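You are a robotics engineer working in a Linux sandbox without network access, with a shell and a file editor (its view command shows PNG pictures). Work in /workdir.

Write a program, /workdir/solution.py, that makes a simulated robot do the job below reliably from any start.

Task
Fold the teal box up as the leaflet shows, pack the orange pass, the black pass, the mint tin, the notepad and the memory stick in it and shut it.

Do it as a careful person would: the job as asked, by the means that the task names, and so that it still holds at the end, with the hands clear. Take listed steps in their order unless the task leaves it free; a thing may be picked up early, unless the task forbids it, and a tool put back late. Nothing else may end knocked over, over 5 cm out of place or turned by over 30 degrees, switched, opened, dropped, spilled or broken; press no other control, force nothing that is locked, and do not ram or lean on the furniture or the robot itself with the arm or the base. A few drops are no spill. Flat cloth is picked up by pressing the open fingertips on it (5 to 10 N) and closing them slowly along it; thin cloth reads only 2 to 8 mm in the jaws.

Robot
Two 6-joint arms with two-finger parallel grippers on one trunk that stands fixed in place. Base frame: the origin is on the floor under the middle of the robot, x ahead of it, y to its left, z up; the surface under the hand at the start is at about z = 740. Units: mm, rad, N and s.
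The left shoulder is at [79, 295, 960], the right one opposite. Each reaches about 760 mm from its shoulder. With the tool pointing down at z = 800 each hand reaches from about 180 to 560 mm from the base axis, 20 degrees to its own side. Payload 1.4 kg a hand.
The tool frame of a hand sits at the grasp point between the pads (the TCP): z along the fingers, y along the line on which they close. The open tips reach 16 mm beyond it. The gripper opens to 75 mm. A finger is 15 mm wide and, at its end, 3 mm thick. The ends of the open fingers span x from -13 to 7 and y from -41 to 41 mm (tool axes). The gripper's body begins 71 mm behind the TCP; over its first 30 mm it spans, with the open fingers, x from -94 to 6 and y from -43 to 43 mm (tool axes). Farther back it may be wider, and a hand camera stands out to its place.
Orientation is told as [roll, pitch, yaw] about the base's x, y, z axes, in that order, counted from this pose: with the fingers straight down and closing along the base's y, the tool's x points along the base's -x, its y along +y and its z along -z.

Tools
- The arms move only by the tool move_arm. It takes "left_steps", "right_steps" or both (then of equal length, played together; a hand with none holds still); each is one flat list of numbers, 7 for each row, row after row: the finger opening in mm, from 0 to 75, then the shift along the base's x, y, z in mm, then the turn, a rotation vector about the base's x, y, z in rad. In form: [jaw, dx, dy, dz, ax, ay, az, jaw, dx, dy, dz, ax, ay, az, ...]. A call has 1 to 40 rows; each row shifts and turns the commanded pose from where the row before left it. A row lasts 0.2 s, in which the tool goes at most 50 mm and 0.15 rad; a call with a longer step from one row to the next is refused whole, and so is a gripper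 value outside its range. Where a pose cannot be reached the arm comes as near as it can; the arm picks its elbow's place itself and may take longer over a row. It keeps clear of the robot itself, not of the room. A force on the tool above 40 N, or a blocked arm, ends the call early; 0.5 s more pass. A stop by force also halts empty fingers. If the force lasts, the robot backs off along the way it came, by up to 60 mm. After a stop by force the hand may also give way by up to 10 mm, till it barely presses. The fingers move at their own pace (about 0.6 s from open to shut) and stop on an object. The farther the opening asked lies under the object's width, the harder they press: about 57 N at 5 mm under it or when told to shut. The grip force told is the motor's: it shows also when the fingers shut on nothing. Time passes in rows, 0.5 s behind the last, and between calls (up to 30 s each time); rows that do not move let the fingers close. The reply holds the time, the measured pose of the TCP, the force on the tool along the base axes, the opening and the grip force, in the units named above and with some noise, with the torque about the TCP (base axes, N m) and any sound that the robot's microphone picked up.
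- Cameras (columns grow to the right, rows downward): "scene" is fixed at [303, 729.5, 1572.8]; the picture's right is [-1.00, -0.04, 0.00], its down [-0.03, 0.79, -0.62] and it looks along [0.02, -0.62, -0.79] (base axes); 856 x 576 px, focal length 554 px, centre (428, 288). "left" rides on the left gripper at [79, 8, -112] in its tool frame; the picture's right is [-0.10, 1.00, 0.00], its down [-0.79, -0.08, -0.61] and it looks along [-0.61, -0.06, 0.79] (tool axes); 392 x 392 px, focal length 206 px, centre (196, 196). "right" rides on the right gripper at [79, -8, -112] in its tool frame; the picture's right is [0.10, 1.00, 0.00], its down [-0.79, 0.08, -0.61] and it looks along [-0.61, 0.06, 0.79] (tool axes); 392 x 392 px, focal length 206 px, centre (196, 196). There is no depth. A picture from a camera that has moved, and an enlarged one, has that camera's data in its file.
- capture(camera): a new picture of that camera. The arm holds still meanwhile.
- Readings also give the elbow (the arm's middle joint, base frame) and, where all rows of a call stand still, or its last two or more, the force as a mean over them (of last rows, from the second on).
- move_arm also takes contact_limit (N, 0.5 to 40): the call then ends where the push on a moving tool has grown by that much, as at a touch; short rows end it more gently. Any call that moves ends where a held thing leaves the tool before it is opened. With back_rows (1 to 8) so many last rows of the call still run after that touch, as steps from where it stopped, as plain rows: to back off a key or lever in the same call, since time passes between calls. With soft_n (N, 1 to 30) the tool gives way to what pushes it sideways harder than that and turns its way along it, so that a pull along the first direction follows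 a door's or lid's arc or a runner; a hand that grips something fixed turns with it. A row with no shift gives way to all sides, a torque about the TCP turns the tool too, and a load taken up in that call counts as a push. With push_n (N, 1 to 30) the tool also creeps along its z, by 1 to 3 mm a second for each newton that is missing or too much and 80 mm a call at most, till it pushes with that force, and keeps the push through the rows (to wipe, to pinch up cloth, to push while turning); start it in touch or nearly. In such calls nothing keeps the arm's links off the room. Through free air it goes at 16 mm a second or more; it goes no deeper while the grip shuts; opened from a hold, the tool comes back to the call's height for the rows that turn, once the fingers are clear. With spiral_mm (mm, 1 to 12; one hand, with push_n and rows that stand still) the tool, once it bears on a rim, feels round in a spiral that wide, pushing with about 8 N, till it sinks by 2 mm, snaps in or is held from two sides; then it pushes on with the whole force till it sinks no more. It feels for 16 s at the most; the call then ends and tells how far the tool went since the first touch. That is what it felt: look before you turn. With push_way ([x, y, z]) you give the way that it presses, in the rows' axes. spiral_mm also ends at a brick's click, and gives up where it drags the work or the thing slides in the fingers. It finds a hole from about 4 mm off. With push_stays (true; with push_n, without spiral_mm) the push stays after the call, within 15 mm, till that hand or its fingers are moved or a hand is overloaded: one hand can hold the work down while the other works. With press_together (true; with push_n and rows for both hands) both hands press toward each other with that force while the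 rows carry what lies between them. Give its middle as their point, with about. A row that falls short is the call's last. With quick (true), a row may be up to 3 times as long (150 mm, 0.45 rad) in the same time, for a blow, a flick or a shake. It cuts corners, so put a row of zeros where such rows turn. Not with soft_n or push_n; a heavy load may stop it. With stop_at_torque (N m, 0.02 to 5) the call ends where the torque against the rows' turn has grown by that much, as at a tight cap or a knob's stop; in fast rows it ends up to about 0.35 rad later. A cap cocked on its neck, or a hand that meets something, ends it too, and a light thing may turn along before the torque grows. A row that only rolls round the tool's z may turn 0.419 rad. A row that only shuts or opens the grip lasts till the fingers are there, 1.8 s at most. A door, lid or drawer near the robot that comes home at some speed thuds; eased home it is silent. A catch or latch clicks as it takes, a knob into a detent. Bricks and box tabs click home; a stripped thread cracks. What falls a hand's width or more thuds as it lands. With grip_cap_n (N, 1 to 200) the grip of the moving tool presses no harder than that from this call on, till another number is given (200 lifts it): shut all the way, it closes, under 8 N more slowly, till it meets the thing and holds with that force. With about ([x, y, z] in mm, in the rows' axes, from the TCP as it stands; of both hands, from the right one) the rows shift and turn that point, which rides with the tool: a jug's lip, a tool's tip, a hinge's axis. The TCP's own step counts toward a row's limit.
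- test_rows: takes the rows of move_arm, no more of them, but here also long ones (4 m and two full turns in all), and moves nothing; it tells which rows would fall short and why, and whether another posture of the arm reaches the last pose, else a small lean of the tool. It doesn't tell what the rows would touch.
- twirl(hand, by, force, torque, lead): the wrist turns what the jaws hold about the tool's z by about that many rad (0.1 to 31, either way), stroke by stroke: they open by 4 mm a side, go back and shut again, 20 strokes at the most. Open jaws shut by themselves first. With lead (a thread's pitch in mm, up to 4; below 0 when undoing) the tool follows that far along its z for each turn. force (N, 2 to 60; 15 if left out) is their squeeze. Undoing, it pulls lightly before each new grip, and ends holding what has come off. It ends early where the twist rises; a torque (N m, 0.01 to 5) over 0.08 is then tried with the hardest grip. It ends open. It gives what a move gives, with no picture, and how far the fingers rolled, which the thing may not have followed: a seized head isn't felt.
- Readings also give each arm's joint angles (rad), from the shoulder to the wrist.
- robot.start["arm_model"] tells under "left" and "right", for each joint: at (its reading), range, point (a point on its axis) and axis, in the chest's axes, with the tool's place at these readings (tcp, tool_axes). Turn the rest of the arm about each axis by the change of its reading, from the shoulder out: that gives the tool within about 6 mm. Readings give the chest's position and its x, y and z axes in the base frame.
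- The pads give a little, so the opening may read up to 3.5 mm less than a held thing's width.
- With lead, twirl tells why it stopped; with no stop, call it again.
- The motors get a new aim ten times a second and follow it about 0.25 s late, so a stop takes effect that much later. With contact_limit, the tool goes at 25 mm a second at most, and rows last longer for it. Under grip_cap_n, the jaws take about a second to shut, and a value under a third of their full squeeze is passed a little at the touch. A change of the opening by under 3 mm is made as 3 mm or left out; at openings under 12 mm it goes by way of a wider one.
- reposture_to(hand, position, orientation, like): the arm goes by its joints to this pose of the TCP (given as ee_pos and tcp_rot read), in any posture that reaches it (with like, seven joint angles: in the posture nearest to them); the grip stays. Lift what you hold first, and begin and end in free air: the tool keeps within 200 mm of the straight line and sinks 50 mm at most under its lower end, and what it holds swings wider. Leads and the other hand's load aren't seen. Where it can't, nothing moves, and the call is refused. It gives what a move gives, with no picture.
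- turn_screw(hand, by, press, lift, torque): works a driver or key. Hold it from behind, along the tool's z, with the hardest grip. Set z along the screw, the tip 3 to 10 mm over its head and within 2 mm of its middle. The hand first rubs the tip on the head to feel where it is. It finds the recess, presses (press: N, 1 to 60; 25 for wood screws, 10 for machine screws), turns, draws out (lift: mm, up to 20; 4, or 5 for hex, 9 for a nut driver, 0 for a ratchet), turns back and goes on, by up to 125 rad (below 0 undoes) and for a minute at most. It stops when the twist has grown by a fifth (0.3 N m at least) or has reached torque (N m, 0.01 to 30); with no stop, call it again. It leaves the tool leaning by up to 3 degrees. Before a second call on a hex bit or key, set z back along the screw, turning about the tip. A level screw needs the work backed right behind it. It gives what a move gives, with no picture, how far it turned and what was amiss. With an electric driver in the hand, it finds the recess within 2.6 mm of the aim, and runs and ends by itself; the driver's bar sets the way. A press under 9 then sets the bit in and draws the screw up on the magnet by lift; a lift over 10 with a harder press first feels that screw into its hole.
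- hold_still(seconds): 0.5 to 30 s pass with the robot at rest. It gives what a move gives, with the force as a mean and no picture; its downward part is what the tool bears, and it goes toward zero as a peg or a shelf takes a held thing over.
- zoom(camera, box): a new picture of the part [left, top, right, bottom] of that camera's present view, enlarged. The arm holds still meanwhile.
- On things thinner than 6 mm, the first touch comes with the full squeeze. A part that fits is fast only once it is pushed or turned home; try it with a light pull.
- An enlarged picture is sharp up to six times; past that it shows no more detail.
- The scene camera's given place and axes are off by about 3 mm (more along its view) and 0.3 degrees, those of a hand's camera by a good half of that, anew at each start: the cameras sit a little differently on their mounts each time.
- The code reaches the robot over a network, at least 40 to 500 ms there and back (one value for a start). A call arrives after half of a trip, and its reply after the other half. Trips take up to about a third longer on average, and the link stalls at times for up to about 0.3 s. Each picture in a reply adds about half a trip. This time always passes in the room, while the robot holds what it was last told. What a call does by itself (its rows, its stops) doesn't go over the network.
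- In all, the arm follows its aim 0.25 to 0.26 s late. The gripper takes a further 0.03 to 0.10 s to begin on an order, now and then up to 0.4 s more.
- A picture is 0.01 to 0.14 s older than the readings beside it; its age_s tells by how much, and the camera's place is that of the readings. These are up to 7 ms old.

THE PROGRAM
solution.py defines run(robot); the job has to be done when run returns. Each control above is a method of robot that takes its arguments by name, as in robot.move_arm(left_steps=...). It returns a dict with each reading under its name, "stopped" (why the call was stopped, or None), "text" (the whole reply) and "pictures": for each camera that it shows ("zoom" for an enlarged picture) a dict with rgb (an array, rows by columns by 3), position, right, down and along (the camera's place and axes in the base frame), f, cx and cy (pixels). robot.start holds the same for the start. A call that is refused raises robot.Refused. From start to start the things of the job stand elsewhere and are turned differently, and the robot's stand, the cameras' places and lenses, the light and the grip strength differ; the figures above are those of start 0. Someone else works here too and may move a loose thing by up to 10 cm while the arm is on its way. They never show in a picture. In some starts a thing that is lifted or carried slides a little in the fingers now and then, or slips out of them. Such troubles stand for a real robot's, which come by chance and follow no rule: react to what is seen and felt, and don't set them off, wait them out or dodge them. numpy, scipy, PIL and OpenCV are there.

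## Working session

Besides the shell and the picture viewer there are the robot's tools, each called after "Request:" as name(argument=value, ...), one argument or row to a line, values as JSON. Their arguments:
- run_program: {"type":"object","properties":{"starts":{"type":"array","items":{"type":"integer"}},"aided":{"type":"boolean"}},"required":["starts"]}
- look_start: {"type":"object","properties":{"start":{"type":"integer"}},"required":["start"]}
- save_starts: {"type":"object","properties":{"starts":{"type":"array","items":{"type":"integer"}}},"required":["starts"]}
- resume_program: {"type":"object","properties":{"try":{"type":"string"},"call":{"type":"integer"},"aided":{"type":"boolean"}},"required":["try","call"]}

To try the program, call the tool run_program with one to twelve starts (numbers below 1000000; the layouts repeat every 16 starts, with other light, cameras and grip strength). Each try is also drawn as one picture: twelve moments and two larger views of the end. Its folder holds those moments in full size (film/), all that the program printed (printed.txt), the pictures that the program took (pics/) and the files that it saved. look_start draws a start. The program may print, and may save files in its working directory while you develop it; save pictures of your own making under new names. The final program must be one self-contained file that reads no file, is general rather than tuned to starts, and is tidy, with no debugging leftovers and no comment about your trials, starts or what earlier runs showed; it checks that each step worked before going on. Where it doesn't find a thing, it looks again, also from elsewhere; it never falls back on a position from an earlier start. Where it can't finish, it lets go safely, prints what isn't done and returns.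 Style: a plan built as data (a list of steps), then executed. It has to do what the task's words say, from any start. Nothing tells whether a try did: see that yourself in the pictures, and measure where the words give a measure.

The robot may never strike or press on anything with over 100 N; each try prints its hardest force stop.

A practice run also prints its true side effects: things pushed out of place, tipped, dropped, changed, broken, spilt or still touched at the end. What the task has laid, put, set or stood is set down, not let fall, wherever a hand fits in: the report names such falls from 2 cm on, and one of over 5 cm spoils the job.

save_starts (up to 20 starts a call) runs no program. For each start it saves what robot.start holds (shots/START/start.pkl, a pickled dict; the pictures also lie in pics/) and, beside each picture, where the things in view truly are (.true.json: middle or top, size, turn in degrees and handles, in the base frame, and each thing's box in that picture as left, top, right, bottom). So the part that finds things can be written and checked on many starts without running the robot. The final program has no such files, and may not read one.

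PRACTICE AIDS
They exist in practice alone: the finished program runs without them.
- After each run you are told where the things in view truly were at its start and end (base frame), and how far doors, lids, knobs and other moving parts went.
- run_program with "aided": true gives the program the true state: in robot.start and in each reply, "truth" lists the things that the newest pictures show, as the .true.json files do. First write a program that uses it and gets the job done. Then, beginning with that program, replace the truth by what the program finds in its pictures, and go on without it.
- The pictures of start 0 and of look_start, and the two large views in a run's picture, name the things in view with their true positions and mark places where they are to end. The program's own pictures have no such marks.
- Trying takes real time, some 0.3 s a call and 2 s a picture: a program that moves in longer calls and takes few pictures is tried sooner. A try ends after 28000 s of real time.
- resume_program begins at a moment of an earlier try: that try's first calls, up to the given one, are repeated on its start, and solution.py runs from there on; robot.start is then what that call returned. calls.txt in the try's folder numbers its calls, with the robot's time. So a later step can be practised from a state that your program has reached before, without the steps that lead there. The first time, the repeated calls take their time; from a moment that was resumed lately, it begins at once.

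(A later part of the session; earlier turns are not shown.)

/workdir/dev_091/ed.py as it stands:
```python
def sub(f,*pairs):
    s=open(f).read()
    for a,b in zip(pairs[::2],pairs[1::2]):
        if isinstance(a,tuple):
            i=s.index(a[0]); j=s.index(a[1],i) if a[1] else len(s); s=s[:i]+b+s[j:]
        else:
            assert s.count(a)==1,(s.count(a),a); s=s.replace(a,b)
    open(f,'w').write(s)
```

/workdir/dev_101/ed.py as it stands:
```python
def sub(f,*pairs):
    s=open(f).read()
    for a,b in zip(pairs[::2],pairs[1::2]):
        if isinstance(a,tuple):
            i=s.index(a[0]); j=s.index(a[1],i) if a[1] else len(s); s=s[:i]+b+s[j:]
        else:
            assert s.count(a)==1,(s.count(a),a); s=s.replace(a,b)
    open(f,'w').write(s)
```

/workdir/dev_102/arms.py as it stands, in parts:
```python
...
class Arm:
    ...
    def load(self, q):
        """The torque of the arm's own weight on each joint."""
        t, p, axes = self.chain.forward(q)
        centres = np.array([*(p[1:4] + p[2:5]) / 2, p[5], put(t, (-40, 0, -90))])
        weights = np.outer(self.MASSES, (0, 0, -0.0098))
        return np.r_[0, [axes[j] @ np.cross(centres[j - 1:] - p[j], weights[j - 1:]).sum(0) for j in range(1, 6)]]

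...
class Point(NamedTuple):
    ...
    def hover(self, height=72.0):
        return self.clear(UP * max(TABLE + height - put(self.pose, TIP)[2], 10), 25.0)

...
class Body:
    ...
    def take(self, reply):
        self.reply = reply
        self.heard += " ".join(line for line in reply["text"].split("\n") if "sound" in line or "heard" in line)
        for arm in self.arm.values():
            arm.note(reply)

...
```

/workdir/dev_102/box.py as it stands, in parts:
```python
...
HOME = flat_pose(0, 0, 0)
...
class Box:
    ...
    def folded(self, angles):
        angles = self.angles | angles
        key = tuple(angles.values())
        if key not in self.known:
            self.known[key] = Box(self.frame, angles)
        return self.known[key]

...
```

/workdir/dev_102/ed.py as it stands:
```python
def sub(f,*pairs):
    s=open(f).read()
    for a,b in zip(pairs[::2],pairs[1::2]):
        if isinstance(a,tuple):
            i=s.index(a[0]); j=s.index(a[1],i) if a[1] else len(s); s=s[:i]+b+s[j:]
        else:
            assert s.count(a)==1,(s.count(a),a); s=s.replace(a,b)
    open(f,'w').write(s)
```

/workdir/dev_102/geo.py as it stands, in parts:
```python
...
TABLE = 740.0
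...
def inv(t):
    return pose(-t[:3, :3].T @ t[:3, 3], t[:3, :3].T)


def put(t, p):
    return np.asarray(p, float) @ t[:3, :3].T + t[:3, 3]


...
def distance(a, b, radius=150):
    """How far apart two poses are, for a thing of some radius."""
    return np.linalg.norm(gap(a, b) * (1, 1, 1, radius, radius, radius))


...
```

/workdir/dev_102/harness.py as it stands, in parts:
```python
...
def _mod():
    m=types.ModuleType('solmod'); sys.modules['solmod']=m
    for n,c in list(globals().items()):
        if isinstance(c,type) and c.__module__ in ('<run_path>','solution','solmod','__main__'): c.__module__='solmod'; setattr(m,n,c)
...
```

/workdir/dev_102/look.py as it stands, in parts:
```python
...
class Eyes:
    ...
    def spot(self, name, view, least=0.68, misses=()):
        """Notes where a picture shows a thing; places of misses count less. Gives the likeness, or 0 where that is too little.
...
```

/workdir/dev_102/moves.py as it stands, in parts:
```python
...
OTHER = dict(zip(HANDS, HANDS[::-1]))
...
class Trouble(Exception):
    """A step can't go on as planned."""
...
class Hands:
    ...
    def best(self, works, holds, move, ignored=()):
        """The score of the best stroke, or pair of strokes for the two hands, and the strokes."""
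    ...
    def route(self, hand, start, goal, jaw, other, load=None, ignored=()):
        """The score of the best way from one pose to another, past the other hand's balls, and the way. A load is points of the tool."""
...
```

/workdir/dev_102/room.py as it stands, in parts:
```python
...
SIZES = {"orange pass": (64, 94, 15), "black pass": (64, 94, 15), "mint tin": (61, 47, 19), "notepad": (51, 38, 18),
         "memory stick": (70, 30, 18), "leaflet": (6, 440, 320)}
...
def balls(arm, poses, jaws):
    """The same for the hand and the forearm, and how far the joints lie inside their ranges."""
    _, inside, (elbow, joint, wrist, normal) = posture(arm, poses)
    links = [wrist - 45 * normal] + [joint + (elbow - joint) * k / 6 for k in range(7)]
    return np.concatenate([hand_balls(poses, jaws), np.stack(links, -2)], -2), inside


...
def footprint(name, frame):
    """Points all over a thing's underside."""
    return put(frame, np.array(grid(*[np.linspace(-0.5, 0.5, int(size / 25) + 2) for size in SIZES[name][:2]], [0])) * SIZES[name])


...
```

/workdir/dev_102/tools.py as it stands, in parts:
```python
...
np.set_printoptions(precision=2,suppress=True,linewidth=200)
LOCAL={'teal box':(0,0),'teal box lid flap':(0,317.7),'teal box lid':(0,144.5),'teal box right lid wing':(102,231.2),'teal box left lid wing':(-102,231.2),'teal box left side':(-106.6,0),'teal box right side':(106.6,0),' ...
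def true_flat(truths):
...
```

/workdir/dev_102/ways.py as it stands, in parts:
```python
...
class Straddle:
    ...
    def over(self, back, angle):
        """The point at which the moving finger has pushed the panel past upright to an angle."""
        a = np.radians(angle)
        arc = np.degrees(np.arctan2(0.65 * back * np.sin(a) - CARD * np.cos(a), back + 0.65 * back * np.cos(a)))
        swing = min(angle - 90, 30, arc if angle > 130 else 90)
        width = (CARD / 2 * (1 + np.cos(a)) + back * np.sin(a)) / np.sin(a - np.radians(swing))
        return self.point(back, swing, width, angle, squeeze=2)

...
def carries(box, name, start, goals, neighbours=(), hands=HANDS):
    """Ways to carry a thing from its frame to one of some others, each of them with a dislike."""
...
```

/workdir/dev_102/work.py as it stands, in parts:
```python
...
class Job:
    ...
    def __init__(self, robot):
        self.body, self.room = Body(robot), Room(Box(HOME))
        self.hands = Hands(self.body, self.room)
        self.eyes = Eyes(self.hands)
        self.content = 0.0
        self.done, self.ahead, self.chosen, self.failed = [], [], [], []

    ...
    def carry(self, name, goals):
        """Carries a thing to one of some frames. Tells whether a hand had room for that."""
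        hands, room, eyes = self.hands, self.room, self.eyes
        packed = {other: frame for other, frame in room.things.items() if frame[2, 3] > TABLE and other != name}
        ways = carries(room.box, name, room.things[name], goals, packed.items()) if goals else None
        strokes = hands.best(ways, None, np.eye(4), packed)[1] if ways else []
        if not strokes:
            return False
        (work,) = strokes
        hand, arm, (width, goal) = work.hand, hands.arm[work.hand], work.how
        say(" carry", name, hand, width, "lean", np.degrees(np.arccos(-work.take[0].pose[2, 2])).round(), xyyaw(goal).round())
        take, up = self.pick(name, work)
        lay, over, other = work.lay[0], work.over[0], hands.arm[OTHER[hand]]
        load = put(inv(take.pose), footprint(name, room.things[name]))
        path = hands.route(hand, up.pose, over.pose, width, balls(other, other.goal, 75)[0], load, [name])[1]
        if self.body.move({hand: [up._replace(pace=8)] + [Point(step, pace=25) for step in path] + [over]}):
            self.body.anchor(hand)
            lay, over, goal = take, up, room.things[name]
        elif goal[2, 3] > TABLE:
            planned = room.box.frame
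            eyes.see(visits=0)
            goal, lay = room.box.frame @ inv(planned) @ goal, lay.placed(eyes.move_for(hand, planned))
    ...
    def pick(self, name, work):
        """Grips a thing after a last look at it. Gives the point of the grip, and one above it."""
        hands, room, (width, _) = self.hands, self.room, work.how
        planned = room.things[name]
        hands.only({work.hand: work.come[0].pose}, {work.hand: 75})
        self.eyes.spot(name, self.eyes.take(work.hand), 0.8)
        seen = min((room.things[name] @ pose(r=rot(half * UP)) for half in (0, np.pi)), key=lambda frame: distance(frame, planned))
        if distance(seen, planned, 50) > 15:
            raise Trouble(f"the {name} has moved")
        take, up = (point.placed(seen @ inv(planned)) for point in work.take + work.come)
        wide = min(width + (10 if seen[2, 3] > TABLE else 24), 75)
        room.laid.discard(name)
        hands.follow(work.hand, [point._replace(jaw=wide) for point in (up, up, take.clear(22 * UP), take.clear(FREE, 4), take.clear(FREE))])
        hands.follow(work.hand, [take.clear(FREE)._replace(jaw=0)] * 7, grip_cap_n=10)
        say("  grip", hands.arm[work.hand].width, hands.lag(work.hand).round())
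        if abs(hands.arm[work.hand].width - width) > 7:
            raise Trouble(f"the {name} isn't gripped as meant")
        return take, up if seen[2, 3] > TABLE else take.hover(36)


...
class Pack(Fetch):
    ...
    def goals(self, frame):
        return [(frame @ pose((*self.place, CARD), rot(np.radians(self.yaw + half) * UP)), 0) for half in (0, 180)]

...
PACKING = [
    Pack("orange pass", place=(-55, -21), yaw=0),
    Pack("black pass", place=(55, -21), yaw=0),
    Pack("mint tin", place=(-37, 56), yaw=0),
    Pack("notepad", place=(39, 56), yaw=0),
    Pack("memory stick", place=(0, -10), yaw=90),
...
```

```bash
cd /workdir/dev; cat > /tmp/e.py <<'EOF'
from ed import sub
sub('work.py',
 "        self.content = 0.0\n", "        self.content, self.doubted = 0.0, HOME\n",
 "        self.eyes.spot(name, self.eyes.take(work.hand), 0.8)\n", "        likeness = self.eyes.spot(name, self.eyes.take(work.hand), 0.5)\n",
 """        if distance(seen, planned, 50) > 15:
            raise Trouble(f"the {name} has moved")
""", """        stayed = distance(seen, planned, 50) < 15
        if likeness < 0.8:
            # A poor match can only confirm the place; failing that, it takes two close looks that agree.
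            stayed = likeness and distance(seen, planned, 0) < 10 or distance(self.doubted, planned, 0) < 10
            seen = self.doubted = room.things[name] = planned
        if not stayed:
            raise Trouble(f"the {name} may have moved")
""",
 """        if abs(hands.arm[work.hand].width - width) > 7:
""", """        held, (_, breadth, height) = hands.arm[work.hand].width, SIZES[name]
        fits_on_its_side = abs(held - height) < 2 and breadth < 40
        if abs(held - width) > 7 and not fits_on_its_side:
""",
 """        hand, arm, (width, goal) = work.hand, hands.arm[work.hand], work.how
        say(" carry", name, hand, width,""", """        hand, arm, (_, goal) = work.hand, hands.arm[work.hand], work.how
        say(" carry", name, hand, work.how[0],""",
 "        lay, over, other = work.lay[0], work.over[0], hands.arm[OTHER[hand]]\n", "        width, lay, over, other = arm.width, work.lay[0], work.over[0], hands.arm[OTHER[hand]]\n")
EOF
./py /tmp/e.py; grep -n "def carry" -A 70 work.py | grep -n "width"; cd ../runs; for s in 200 201 202 203 204 205 206 208 209 210 211; do echo -n "$s: "; grep reposture 102_start$s/calls.txt | awk '{printf "%s@%ds ", $1, $2}'; cat 102_start$s/printed.txt; echo; done
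```

```text
13:178-        width, lay, over, other = arm.width, work.lay[0], work.over[0], hands.arm[OTHER[hand]]
15:180-        path = hands.route(hand, up.pose, over.pose, width, balls(other, other.goal, 75)[0], load, [name])[1]
26:191-        if arm.width < width - 9:
31:196-        hands.follow(hand, [lay] + [lay._replace(jaw=arm.width + 8)] * 4)
42:207-        hands, room, (width, _) = self.hands, self.room, work.how
55:220-        wide = min(width + (10 if seen[2, 3] > TABLE else 24), 75)
59:224-        say("  grip", hands.arm[work.hand].width, hands.lag(work.hand).round())
60:225-        held, (_, breadth, height) = hands.arm[work.hand].width, SIZES[name]
62:227-        if abs(held - width) > 7 and not fits_on_its_side:
200: 197@409s 198@410s 
201: 101@158s 102@159s 170@288s 171@289s 364@681s 365@682s 369@689s 370@690s 
202: 173@328s 174@329s 
203: 
204: 393@756s 394@756s 
205: 
206: 
208: 
209: 
210: 
211: 181@370s 182@371s 
```

```bash
cd /workdir/dev; cat > ends.py <<'EOF'
import sys,glob,cv2,numpy as np,os
# last zoom with the lid open over the packed things is hard to pick: show last hand picture after packing and last zoom
ims=[]
for d in sorted(glob.glob(f'/workdir/runs/{sys.argv[1]}_start*')):
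    z=sorted(glob.glob(d+'/pics/*_zoom.png'),key=lambda f:int(os.path.basename(f).split('_')[0]))
    im=cv2.resize(cv2.imread(z[-1]),(400,269),interpolation=cv2.INTER_AREA)
    f=cv2.resize(cv2.imread(sorted(glob.glob(d+'/film/*.png'))[-1]),(400,269),interpolation=cv2.INTER_AREA)
    cv2.putText(im,d.split('start')[-1],(3,16),0,.6,(0,0,255),2); ims+=[im,f]
while len(ims)%4: ims.append(ims[0]*0)
cv2.imwrite('/tmp/a.png',np.vstack([np.hstack(ims[k:k+4]) for k in range(0,len(ims),4)]))
EOF
python3 ends.py 102
```

```text
(no output)
```

View /tmp/a.png

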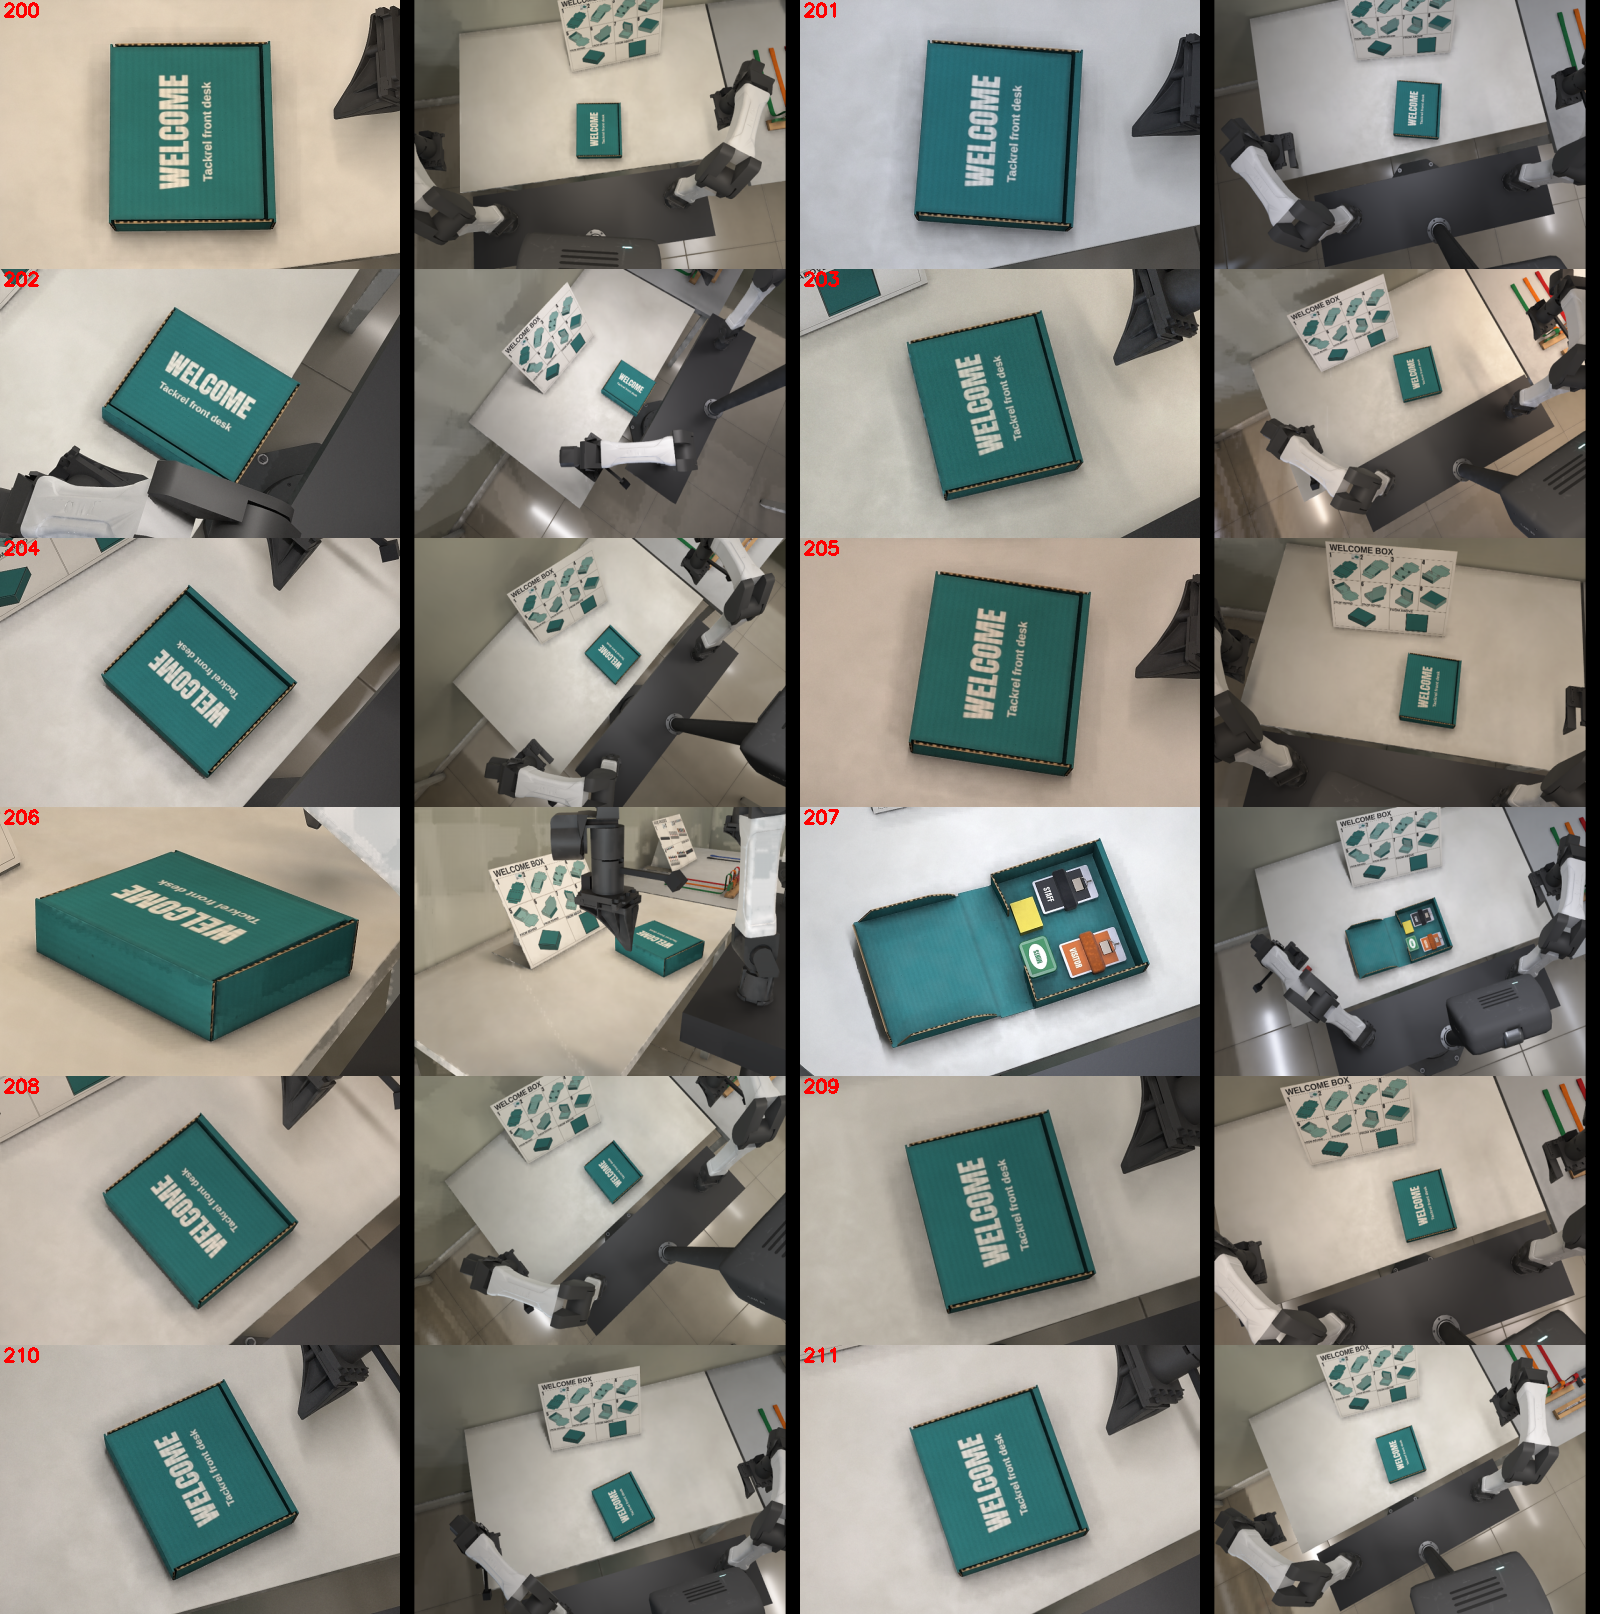

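```bash
cd /workdir/dev; cat load.py
cat > /tmp/rt.py <<'EOF'
import sys,glob,pickle,os
os.chdir('/workdir/dev')
exec(''.join(open(n+'.py').read()+'\n' for n in 'geo arms box room moves eyes survey things look ways work harness'.split()))
_mod()
for d in sorted(glob.glob('/workdir/runs/101_start*')):
    for B in map(int,sys.argv[1].split(',')):
        n,(job,plan,_)=pickle.load(open(d+'/ck_26.pkl','rb'))
        room,hands=job.room,job.hands; room.box=room.box.folded({'back wall':B,'lid':-2}); out=[]
        for step in PACKING:
            name=step.name; goals=step.goals(room.box.frame)
            packed={o:f for o,f in room.things.items() if f[2,3]>TABLE and o!=name}
            s,st=hands.best(carries(room.box,name,room.things[name],goals,packed.items()),None,np.eye(4),packed)
            if st:
                w=st[0]; take=w.take[0]; o=OTHER[w.hand]
                r,path=hands.route(w.hand,take.hover(36).pose,w.over[0].pose,w.how[0],balls(hands.arm[o],hands.park[o],75)[0],put(inv(take.pose),footprint(name,room.things[name])),[name])
                out.append(f"{w.hand[0]}{s:5.2f}/{r:5.2f} h{max(p[2,3] for p in path)-756:3.0f}")
            else: out.append('none             ')
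            room.things[name]=goals[0][0]
        print(d[-2:],B,*out,sep='  ')
EOF
./py /tmp/rt.py 14,44
```

```text
import sys,pickle,types,glob,json,time
import numpy as np
PARTS=open('/workdir/dev/build.sh').read().split('cat ')[1].split(' >')[0].split()
m=types.ModuleType('solmod'); sys.modules['solmod']=m
exec(compile(''.join(open('/workdir/dev/'+p).read() for p in PARTS),'/workdir/solution.py','exec'),m.__dict__)
m.say=lambda *a: print(*a)
globals().update({k:v for k,v in m.__dict__.items() if not k.startswith('__')})
from tools import sheet
np.set_printoptions(precision=1,suppress=True,linewidth=200)
def views(run):
    V=[v for f in sorted(glob.glob(glob.glob(f'/workdir/runs/{run}')[0]+'/views*.pkl')) for v in pickle.load(open(f,'rb'))]
    return V
def rgb(v): return cv2.imdecode(v['picture']['rgb'],1)
def mkview(v):
    w=View(v['picture']|{'rgb':rgb(v)}); w.pose=v['pose']; prepare(w,v['arms'],Box(v['frame'],v['angles']))
    if v['camera']=='scene': w.pivot,w.spread=w.pose[:3,3].copy(),np.repeat((.5,.0008),3)
    else: w.pivot,w.spread=v['tips'][v['camera']],np.repeat((1.8,.007),3)
    return w
80  14  r 0.99/ 0.73 h120  r 0.92/ 0.68 h118  l 1.00/ 0.86 h171  l 0.83/ 0.81 h169  l 0.92/ 0.88 h179
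80  44  r 0.99/ 0.73 h120  r 0.92/ 0.68 h118  l 1.00/ 0.37 h241  l 0.83/ 0.53 h239  l 0.92/ 0.47 h239
81  14  r 1.00/ 0.75 h120  r 0.84/ 0.65 h119  l 1.00/ 0.78 h179  l 1.00/ 0.78 h181  l 0.92/ 0.94 h173
81  44  r 1.00/ 0.75 h120  r 0.84/ 0.65 h119  l 1.00/ 0.38 h239  l 1.00/ 0.04 h261  l 0.92/ 0.36 h243
82  14  r 1.00/ 0.74 h120  r 0.84/ 0.64 h122  l 1.00/ 0.78 h162  l 0.57/ 0.76 h181  l 0.92/ 0.94 h169
82  44  r 1.00/ 0.74 h120  r 0.84/ 0.64 h122  l 1.00/-0.23 h262  l 0.71/ 0.19 h261  l 0.92/ 0.46 h239
83  14  r 1.00/ 0.73 h120  r 0.84/ 0.63 h123  none               l 0.57/ 0.75 h173  l 0.92/ 0.94 h169
83  44  r 1.00/ 0.73 h120  r 0.84/ 0.63 h123  l 0.93/ 0.25 h265  l 0.80/ 0.51 h243  l 0.92/ 0.69 h239
84  14  r 1.00/ 0.75 h120  r 0.92/ 0.69 h122  l 1.00/ 0.89 h171  l 0.86/ 0.58 h179  l 0.92/ 0.94 h170
84  44  r 1.00/ 0.75 h120  r 0.92/ 0.69 h122  l 1.00/ 0.38 h241  l 0.86/-0.32 h 85  l 0.92/ 0.57 h240
85  14  r 0.51/ 0.68 h118  r 0.92/ 0.68 h120  l 0.68/ 0.86 h175  l 0.64/ 0.78 h171  l 0.84/ 0.94 h167
85  44  r 0.51/ 0.68 h118  r 0.92/ 0.68 h120  l 0.68/ 0.14 h245  l 0.64/ 0.12 h241  l 0.84/ 0.42 h237
86  14  r 1.00/ 0.73 h120  none               l 0.92/ 0.79 h174  l 1.00/ 0.74 h171  l 0.92/ 0.94 h173
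86  44  r 1.00/ 0.73 h120  none               l 0.92/ 0.55 h244  l 1.00/-0.21 h241  l 0.92/ 0.39 h243
88  14  r 1.00/ 0.73 h122  r 0.10/ 0.57 h126  l 0.88/ 0.74 h184  l 0.80/ 0.74 h179  l 0.92/ 0.94 h171
88  44  r 1.00/ 0.73 h122  r 0.10/ 0.57 h126  l 1.00/ 0.26 h244  l 0.80/ 0.40 h239  l 0.92/ 0.61 h241
90  14  r 0.39/ 0.48 h113  r 0.63/ 0.60 h179  l 0.64/ 0.77 h116  l 0.84/ 0.85 h127  l 1.00/ 0.97 h122
90  44  r 0.39/-0.12 h253  r 0.63/-0.12 h119  l 0.64/ 0.77 h116  l 0.84/ 0.85 h127  l 1.00/ 0.97 h122
92  14  r 1.00/ 0.73 h118  r 0.92/ 0.68 h120  l 1.00/ 0.85 h171  l 0.80/ 0.82 h173  l 0.92/ 0.88 h178
92  44  r 1.00/ 0.73 h118  r 0.92/ 0.68 h120  l 1.00/ 0.18 h241  l 0.80/ 0.45 h243  l 0.92/ 0.49 h238
94  14  r-0.02/ 0.55 h130  r 0.84/ 0.63 h119  l 0.92/ 0.84 h175  l 0.84/ 0.82 h171  l 0.92/ 0.94 h172
94  44  r-0.02/ 0.55 h130  r 0.84/ 0.63 h119  l 0.92/ 0.37 h245  l 0.84/ 0.16 h240  l 0.92/ 0.57 h241
95  14  r 1.00/ 0.74 h119  r 0.92/ 0.69 h120  l 1.00/ 0.82 h179  l 0.91/ 0.74 h160  l 0.92/ 0.88 h178
95  44  r 1.00/ 0.74 h119  r 0.92/ 0.69 h120  l 1.00/ 0.24 h239  l 0.91/-0.24 h260  l 0.92/ 0.46 h238
```

```bash
cd /workdir/runs; grep -B4 "slipped out" 0[89]*/log.txt 10*/log.txt | grep -v -E "spot|^--" | cut -c1-150 | sed 's/.log.txt//' | head -50; echo; grep -c -E "\] LEFT" 089*/log.txt 101*/log.txt | tr '\n' ' ' | sed 's/.log.txt//g'; echo; grep -B1 -A1 -E "\] LEFT" 08[49]*/log.txt 101*/log.txt | grep -A2 "  grip" | sed 's/.log.txt//' | cut -c1-120 | head -30
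```

```text
084_start51-[50]  carry black pass right 21 lean 48.0 [ 420. -564.  109.]
084_start51-[54]   grip 16.9 [4. 1. 4.]
084_start51:[57] TROUBLE the black pass slipped out
084_start62-[66]  carry black pass right 21 lean 49.0 [ 495. -307.   22.]
084_start62-[70]   grip 20.3 [-2. -3. -3.]
084_start62-[73] LEFT 7 7
084_start62:[76] TROUBLE the black pass slipped out
089_start63-[126]  carry black pass right 21 lean 0.0 [ 470. -509. -134.]
089_start63-[131]   grip 20.5 [-1. -0. -2.]
089_start63-[132] LEFT 10 15
089_start63:[137] TROUBLE the black pass slipped out
089_start70-[846]   grip 20.4 [-1.  1. -2.]
089_start70-[847] LEFT 7 25
089_start70-[852]  see rs 260/315 395,-17,-20 e2,0,0 r0,0,0
089_start70:[854] TROUBLE the black pass slipped out
089_start78-[713]   grip 20.8 [ 5. -0. -3.]
089_start78-[714] LEFT 10 22
089_start78-[719]  see rs 139/165 337,-28,-16 e2,-2,0 r-2,-2,0
089_start78:[721] TROUBLE the orange pass slipped out
091_start116-[91]  carry orange pass right 21 lean 0.0 [ 420. -452.   -1.]
091_start116-[96]   grip 20.7 [-0. -0. -3.]
091_start116-[97] LEFT 7 15
091_start116:[102] TROUBLE the orange pass slipped out
091_start69-[630]   grip 50.5 [3. 2. 5.]
091_start69-[631] LEFT 13 40
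091_start69-[636]  see ls 241/279 399,-51,1 e1,0,0 l1,1,1
091_start69:[638] TROUBLE the notepad slipped out
091_start72-[593]   grip 20.5 [ 0.  2. -3.]
091_start72-[594] LEFT 7 33
091_start72-[599]  see rs 242/329 365,-75,0 e2,-1,0 r-1,-1,2
091_start72:[601] TROUBLE the orange pass slipped out
101_start82-[670]   grip 30.0 [1. 0. 5.]
101_start82-[671] LEFT 9 40
101_start82-[676]  see ls 114/249 353,-69,-8 e1,-1,0 l1,1,1
101_start82:[678] TROUBLE the memory stick slipped out

089_start56:0 089_start59:0 089_start61:0 089_start63:1 089_start64:0 089_start65:0 089_start66:0 089_start68:1 089_start70:1 089_start74:0 089_start76:0 089_start78:4 101_start80:0 101_start81:0 101_start82:1 101_start83:0 101_start84:2 101_start85:0 101_start86:0 101_start88:0 101_start90:0 101_start92:0 101_start94:0 101_start95:0 
084_start62-[70]   grip 20.3 [-2. -3. -3.]
084_start62:[73] LEFT 7 7
084_start62-[76] TROUBLE the black pass slipped out
--
089_start63-[131]   grip 20.5 [-1. -0. -2.]
089_start63:[132] LEFT 10 15
089_start63-[137] TROUBLE the black pass slipped out
--
089_start70-[846]   grip 20.4 [-1.  1. -2.]
089_start70:[847] LEFT 7 25
089_start70-[852]  see rs 260/315 395,-17,-20 e2,0,0 r0,0,0
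--
089_start78-[713]   grip 20.8 [ 5. -0. -3.]
089_start78:[714] LEFT 10 22
089_start78-[719]  see rs 139/165 337,-28,-16 e2,-2,0 r-2,-2,0
--
101_start82-[670]   grip 30.0 [1. 0. 5.]
101_start82:[671] LEFT 9 40
101_start82-[676]  see ls 114/249 353,-69,-8 e1,-1,0 l1,1,1
```

```bash
cd /workdir; ls *.png /tmp/*.png 2>/dev/null | head -20; ls runs | head -5; ls runs/001*/pics | head -30
```

```text
/tmp/a.png
/tmp/all0.png
/tmp/all1.png
/tmp/all2.png
/tmp/all3.png
/tmp/b.png
002_start2
003_start9
004_start12
004_start2
004_start9ls: cannot access 'runs/001*/pics': No such file or directory
```

```bash
cd /workdir; cat > solution.py <<'EOF'
def run(robot):
    robot.zoom(camera="scene", box=[270, 0, 540, 182])
    raise SystemError("look only")
EOF
```

```text
(no output)
```

Request:
run_program(
  starts=[207],
  aided=true,
)

```text
start 207: the program crashed; ended at 1 s after 1 calls; force stops 0; side effects: none; picture: runs/104_start207/film.png
truly, at the start (base frame, mm): teal box middle [404.0, -71.0, 741.0], turned -7.0 degrees; orange pass middle [318.0, -452.0, 748.0], turned -157.0 degrees; teal box inside top [404.0, -69.0, 743.0], turned -7.0 degrees; black pass middle [483.0, -365.0, 748.0], turned -114.0 degrees; mint tin middle [320.0, 340.0, 749.0], turned 106.0 degrees; notepad middle [356.0, 465.0, 749.0], turned 93.0 degrees; memory stick middle [400.0, 377.0, 749.0], turned -58.0 degrees; teal box left side middle [271.0, -53.0, 741.0], turned to 0.0 degrees (shut 90.0, open 0.0); teal box left front ear middle [256.0, -170.0, 741.0], turned to -0.0 degrees (shut 90.0, open 0.0); teal box front wall middle [388.0, -188.0, 741.0], turned to -0.0 degrees (shut 90.0, open 0.0); teal box wall top middle [384.0, -218.0, 741.0],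 turned to -0.0 degrees (shut 90.0, open 0.0); teal box left lid wing middle [312.0, 178.0, 741.0], turned to 0.0 degrees (shut 90.0, open 0.0); teal box inner wall middle [381.0, -247.0, 741.0], turned to -0.0 degrees (shut 90.0, open 0.0); teal box left back ear middle [287.0, 63.0, 741.0], turned to 0.0 degrees (shut 90.0, open 0.0); teal box back wall middle [419.0, 47.0, 741.0], turned to -0.0 degrees (shut 90.0, open 0.0); teal box lid middle [433.0, 159.0, 741.0], turned to 0.0 degrees (shut 90.0, open 0.0)
truly, at the end (base frame, mm): teal box middle [404.0, -71.0, 741.0], turned -7.0 degrees; orange pass middle [318.0, -452.0, 748.0], turned -157.0 degrees; teal box inside top [404.0, -69.0, 743.0], turned -7.0 degrees; black pass middle [483.0, -365.0, 748.0], turned -114.0 degrees; mint tin middle [320.0, 340.0, 749.0], turned 106.0 degrees; notepad middle [356.0, 465.0, 749.0], turned 93.0 degrees; memory stick middle [400.0, 377.0, 749.0], turned -58.0 degrees; teal box left side middle [271.0, -53.0, 741.0], turned to 0.0 degrees (shut 90.0, open 0.0); teal box left front ear middle [256.0, -170.0, 741.0], turned to -0.0 degrees (shut 90.0, open 0.0); teal box front wall middle [388.0, -188.0, 741.0], turned to -0.0 degrees (shut 90.0, open 0.0); teal box wall top middle [384.0, -218.0, 741.0], turned to -0.0 degrees (shut 90.0, open 0.0); teal box left lid wing middle [312.0, 178.0, 741.0], turned to 0.0 degrees (shut 90.0, open 0.0); teal box inner wall middle [381.0, -247.0, 741.0], turned to -0.0 degrees (shut 90.0, open 0.0); teal box left back ear middle [287.0, 63.0, 741.0], turned to 0.0 degrees (shut 90.0, open 0.0); teal box back wall middle [419.0, 47.0, 741.0], turned to -0.0 degrees (shut 90.0, open 0.0); teal box lid middle [433.0, 159.0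, 741.0], turned to 0.0 degrees (shut 90.0, open 0.0)
truly, parts that move: teal box left side turns from 90 (shut) to 0 (open) degrees: 0 at the start, 0 to 0 on the way, 0 at the end; teal box left front ear turns from 90 (shut) to 0 (open) degrees: -0 at the start, -0 to -0 on the way, -0 at the end; teal box front wall turns from 90 (shut) to 0 (open) degrees: -0 at the start, -0 to -0 on the way, -0 at the end; teal box wall top turns from 90 (shut) to 0 (open) degrees: -0 at the start, -0 to -0 on the way, -0 at the end; teal box left lid wing turns from 90 (shut) to 0 (open) degrees: 0 at the start, 0 to 0 on the way, 0 at the end; teal box inner wall turns from 90 (shut) to 0 (open) degrees: -0 at the start, -0 to -0 on the way, -0 at the end; teal box left back ear turns from 90 (shut) to 0 (open) degrees: 0 at the start, 0 to 0 on the way, 0 at the end; teal box back wall turns from 90 (shut) to 0 (open) degrees: -0 at the start, -0 to -0 on the way, -0 at the end
Traceback (most recent call last):
  File "solution.py", line 3, in run
    raise SystemError("look only")
SystemError: look only
```

```bash
cd /workdir; cp solution_102.py solution.py; cp runs/104_start207/pics/*zoom.png /tmp/a.png
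```

```text
(no output)
```

View /tmp/a.png

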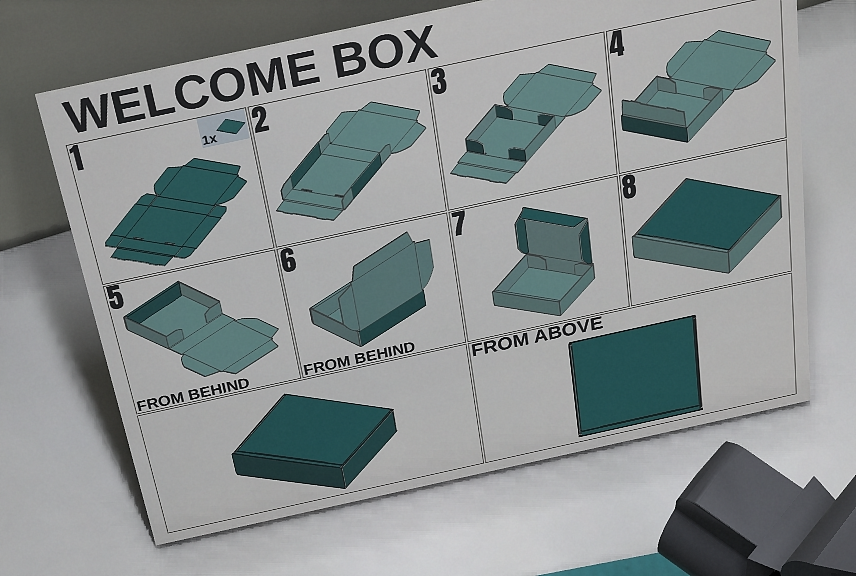

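```bash
cd /workdir/runs; grep -l "can't be found" */log.txt; for r in 089_start63 089_start70 089_start78 091_start116 091_start69 091_start72 101_start82; do echo == $r; grep -B7 -A7 "slipped out" $r/log.txt | grep -E "spot|grip|TROUBLE" | cut -c1-70 | tr '\n' ';'; echo; done; grep -h -A3 "STEP 25" 101*/log.txt | grep -E "settle|slide" | cut -c1-200 | head -24; grep -h "swing" 101*/log.txt | head -5
```

```text
082_start35/log.txt
082_start36/log.txt
== 089_start63
[126]   spot bla r 0.94 487,-364,-115 e0,1 z748;[129]   spot bla r 0.95 486,-363,-115 e-1,2 z748;[131]   grip 20.5 [-1. -0. -2.];[137] TROUBLE the black pass slipped out;[147]   spot bla r 0.94 491,-411,-120 e0,1 z748;[150]   spot bla r 0.95 490,-410,-121 e-1,2 z748;[152]   grip 20.3 [-0. -2. -3.];[158]   spot bla r 0.95 473,-512,-133 e-1,1 z748;
== 089_start70
[842]   spot bla r 0.93 549,-316,-95 e1,0 z748;[844]   spot bla r 0.93 547,-316,-98 e-1,0 z748;[846]   grip 20.4 [-1.  1. -2.];[854] TROUBLE the black pass slipped out;[864]   spot bla r 0.93 548,-316,-96 e-1,1 z748;[865]   spot bla r 0.93 548,-318,-97 e-1,-1 z748;[868]   spot bla r 0.93 548,-316,-97 e-1,1 z748;[870]   grip 20.3 [-1. -1. -2.];
== 089_start78
[708]   spot ora r 0.82 337,-229,10 e0,1 z748;[711]   spot ora r 0.81 337,-230,10 e0,-1 z748;[713]   grip 20.8 [ 5. -0. -3.];[721] TROUBLE the orange pass slipped out;[731]   spot ora r 0.82 321,-185,6 e1,1 z748;[733]   spot ora r 0.86 322,-187,5 e1,-1 z748;[736]   spot ora r 0.82 322,-185,5 e1,0 z748;[738]   grip 20.5 [ 3.  1. -2.];
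== 091_start116
[91]   spot ora r 0.81 423,-342,50 e3,-1 z748;[94]   spot ora r 0.83 424,-341,51 e3,0 z748;[96]   grip 20.7 [-0. -0. -3.];[102] TROUBLE the orange pass slipped out;[112]   spot ora r 0.81 427,-341,50 e3,0 z748;[115]   spot ora r 0.83 427,-339,51 e3,1 z748;[117]   grip 20.7 [-1.  0. -3.];[123]   spot ora r 0.82 419,-449,-2 e3,0 z748;
== 091_start69
[626]   spot not l 0.92 447,532,-25 e3,-2 z749;[628]   spot not l 0.93 445,534,-25 e1,-1 z749;[630]   grip 50.5 [3. 2. 5.];[638] TROUBLE the notepad slipped out;[648]   spot not l 0.92 453,466,-56 e1,-1 z749;[650]   spot not l 0.94 453,466,-55 e1,-1 z749;[653]   spot not l 0.92 454,467,-57 e2,0 z749;[655]   grip 50.5 [4. 2. 4.];
== 091_start72
[588]   spot ora r 0.85 392,-506,-167 e1,1 z748;[591]   spot ora r 0.82 392,-504,-167 e1,3 z748;[593]   grip 20.5 [ 0.  2. -3.];[601] TROUBLE the orange pass slipped out;[611]   spot ora r 0.85 394,-506,-168 e2,1 z748;[613]   spot ora r 0.85 393,-507,-168 e1,0 z748;[616]   spot ora r 0.83 393,-506,-167 e1,1 z748;[618]   grip 20.5 [ 1.  2. -3.];
== 101_start82
[666]   spot mem l 0.89 393,475,-11 e3,-1 z749;[668]   spot mem l 0.9 393,476,170 e3,-1 z749;[670]   grip 30.0 [1. 0. 5.];[678] TROUBLE the memory stick slipped out;[691]   spot mem l 0.91 386,466,165 e1,0 z749;[693]   spot mem l 0.9 387,466,164 e3,0 z749;[696]   spot mem l 0.9 387,465,-17 e2,-2 z749;[698]   grip 30.2 [1. 1. 3.];
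[565]  settle [0.88, 1.0, 0.92, 0.92, 0.27, 0.84, 1.0] l('left lid wing', 12) r(60, -35, 90, 18, 90) [355. -60.   0.]
[565]  slide 1.0 l(-60, 200, 0, 0, 0) r(-55, -45, 0, 0, 0)
[510]  settle [0.96, 1.0, 0.92, 1.0, 1.0, 0.92, 0.82] l('left lid wing', 24) r(60, -35, 45, 18, 45) 
[578]  settle [0.8, 1.0, 0.92, 0.57, -1.0, 0.76, 0.83] l('left lid wing', 0) r(60, -35, 0, 18, 0) [335. -60. -10.]
[578]  slide 1.0 l(-60, 275, 0, 0, 0) r(0, -45, 45, 0, 0)
[543]  settle [0.8, 1.0, 0.92, 0.51, -1.0, 0.76, 0.83] l('left lid wing', 0) r(60, -35, 0, 18, 0) [375. -60. -10.]
[543]  slide 1.0 l(-60, 275, 0, 0, 0) r(-55, -45, 0, 0, 0)
[653]  settle [0.86, 1.0, 0.92, 1.0, 0.94, 0.92, 0.65] l('left lid wing', 24) r(60, -35, 90, 0, 0) 
[552]  settle [0.88, 1.0, 0.92, 1.0, 0.69, 0.84, 1.0] l('left lid wing', 12) r(60, -35, 0, 18, 0) 
[662]  settle [0.84, 1.0, 0.92, 1.0, 1.0, 0.92, 0.74] l('left lid wing', 24) r(60, -35, 0, 18, 0) 
[530]  settle [0.88, 1.0, 0.92, 0.92, 0.16, 0.76, 1.0] l('left lid wing', 12) r(60, -35, 45, 18, 45) [355. -60. -10.]
[530]  slide 1.0 l(-60, 275, 0, 0, 0) r(-55, -45, 0, 0, 0)
[557]  settle [0.49, -1.0, -1.0, 0.91, 1.0, 1.0, 0.74] r('right lid wing', 0) l(60, -35, 90, 18, 90) [335.  90. 170.]
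[550]  settle [0.86, 1.0, 0.92, 0.92, -0.24, 0.76, 0.9] l('left lid wing', 12) r(60, -35, 45, 18, 45) [355. -60.   0.]
[550]  slide 1.0 l(-60, 275, 0, 0, 0) r(-55, -45, 0, 0, 0)
[709]  settle [0.62, 1.0, 0.92, 1.0, 1.0, 0.92, 0.34] l('left lid wing', 24) r(60, -35, 90, 0, 0) [355. -60. -10.]
[709]  slide 1.0 l(-60, 200, 0, 0, 0) r(0, -45, 45, 0, 0)
[559]  settle [0.88, 1.0, 0.92, 0.92, 0.48, 0.76, 0.91] l('left lid wing', 12) r(60, -35, 90, 18, 90) [355. -30.   0.]
[559]  slide 1.0 l(-60, 200, 0, 0, 0) r(-55, -45, 0, 0, 0)
[695]   swing [366.0, -60.0] t0 Lid58 Lw91 Rw91 Fl80 T90 [ 0.  4. -2.]
[631]   swing [358.0, -12.0] t0 Lid58 Lw91 Rw93 Fl79 T90 [ 2.  7. -3.]
[737]   swing [359.0, -71.0] t0 B90 Lid58 Lw91 Rw91 Fl78 T90 [-0.  4. -3.]
[673]   swing [381.0, -76.0] t0 Lid57 Lw91 Rw94 Fl82 T90 [ 0.  5. -2.]
[773]   swing [396.0, -18.0] t0 Lid58 Lw88 Rw93 Fl80 T89 [ 1.  3. -3.]
```

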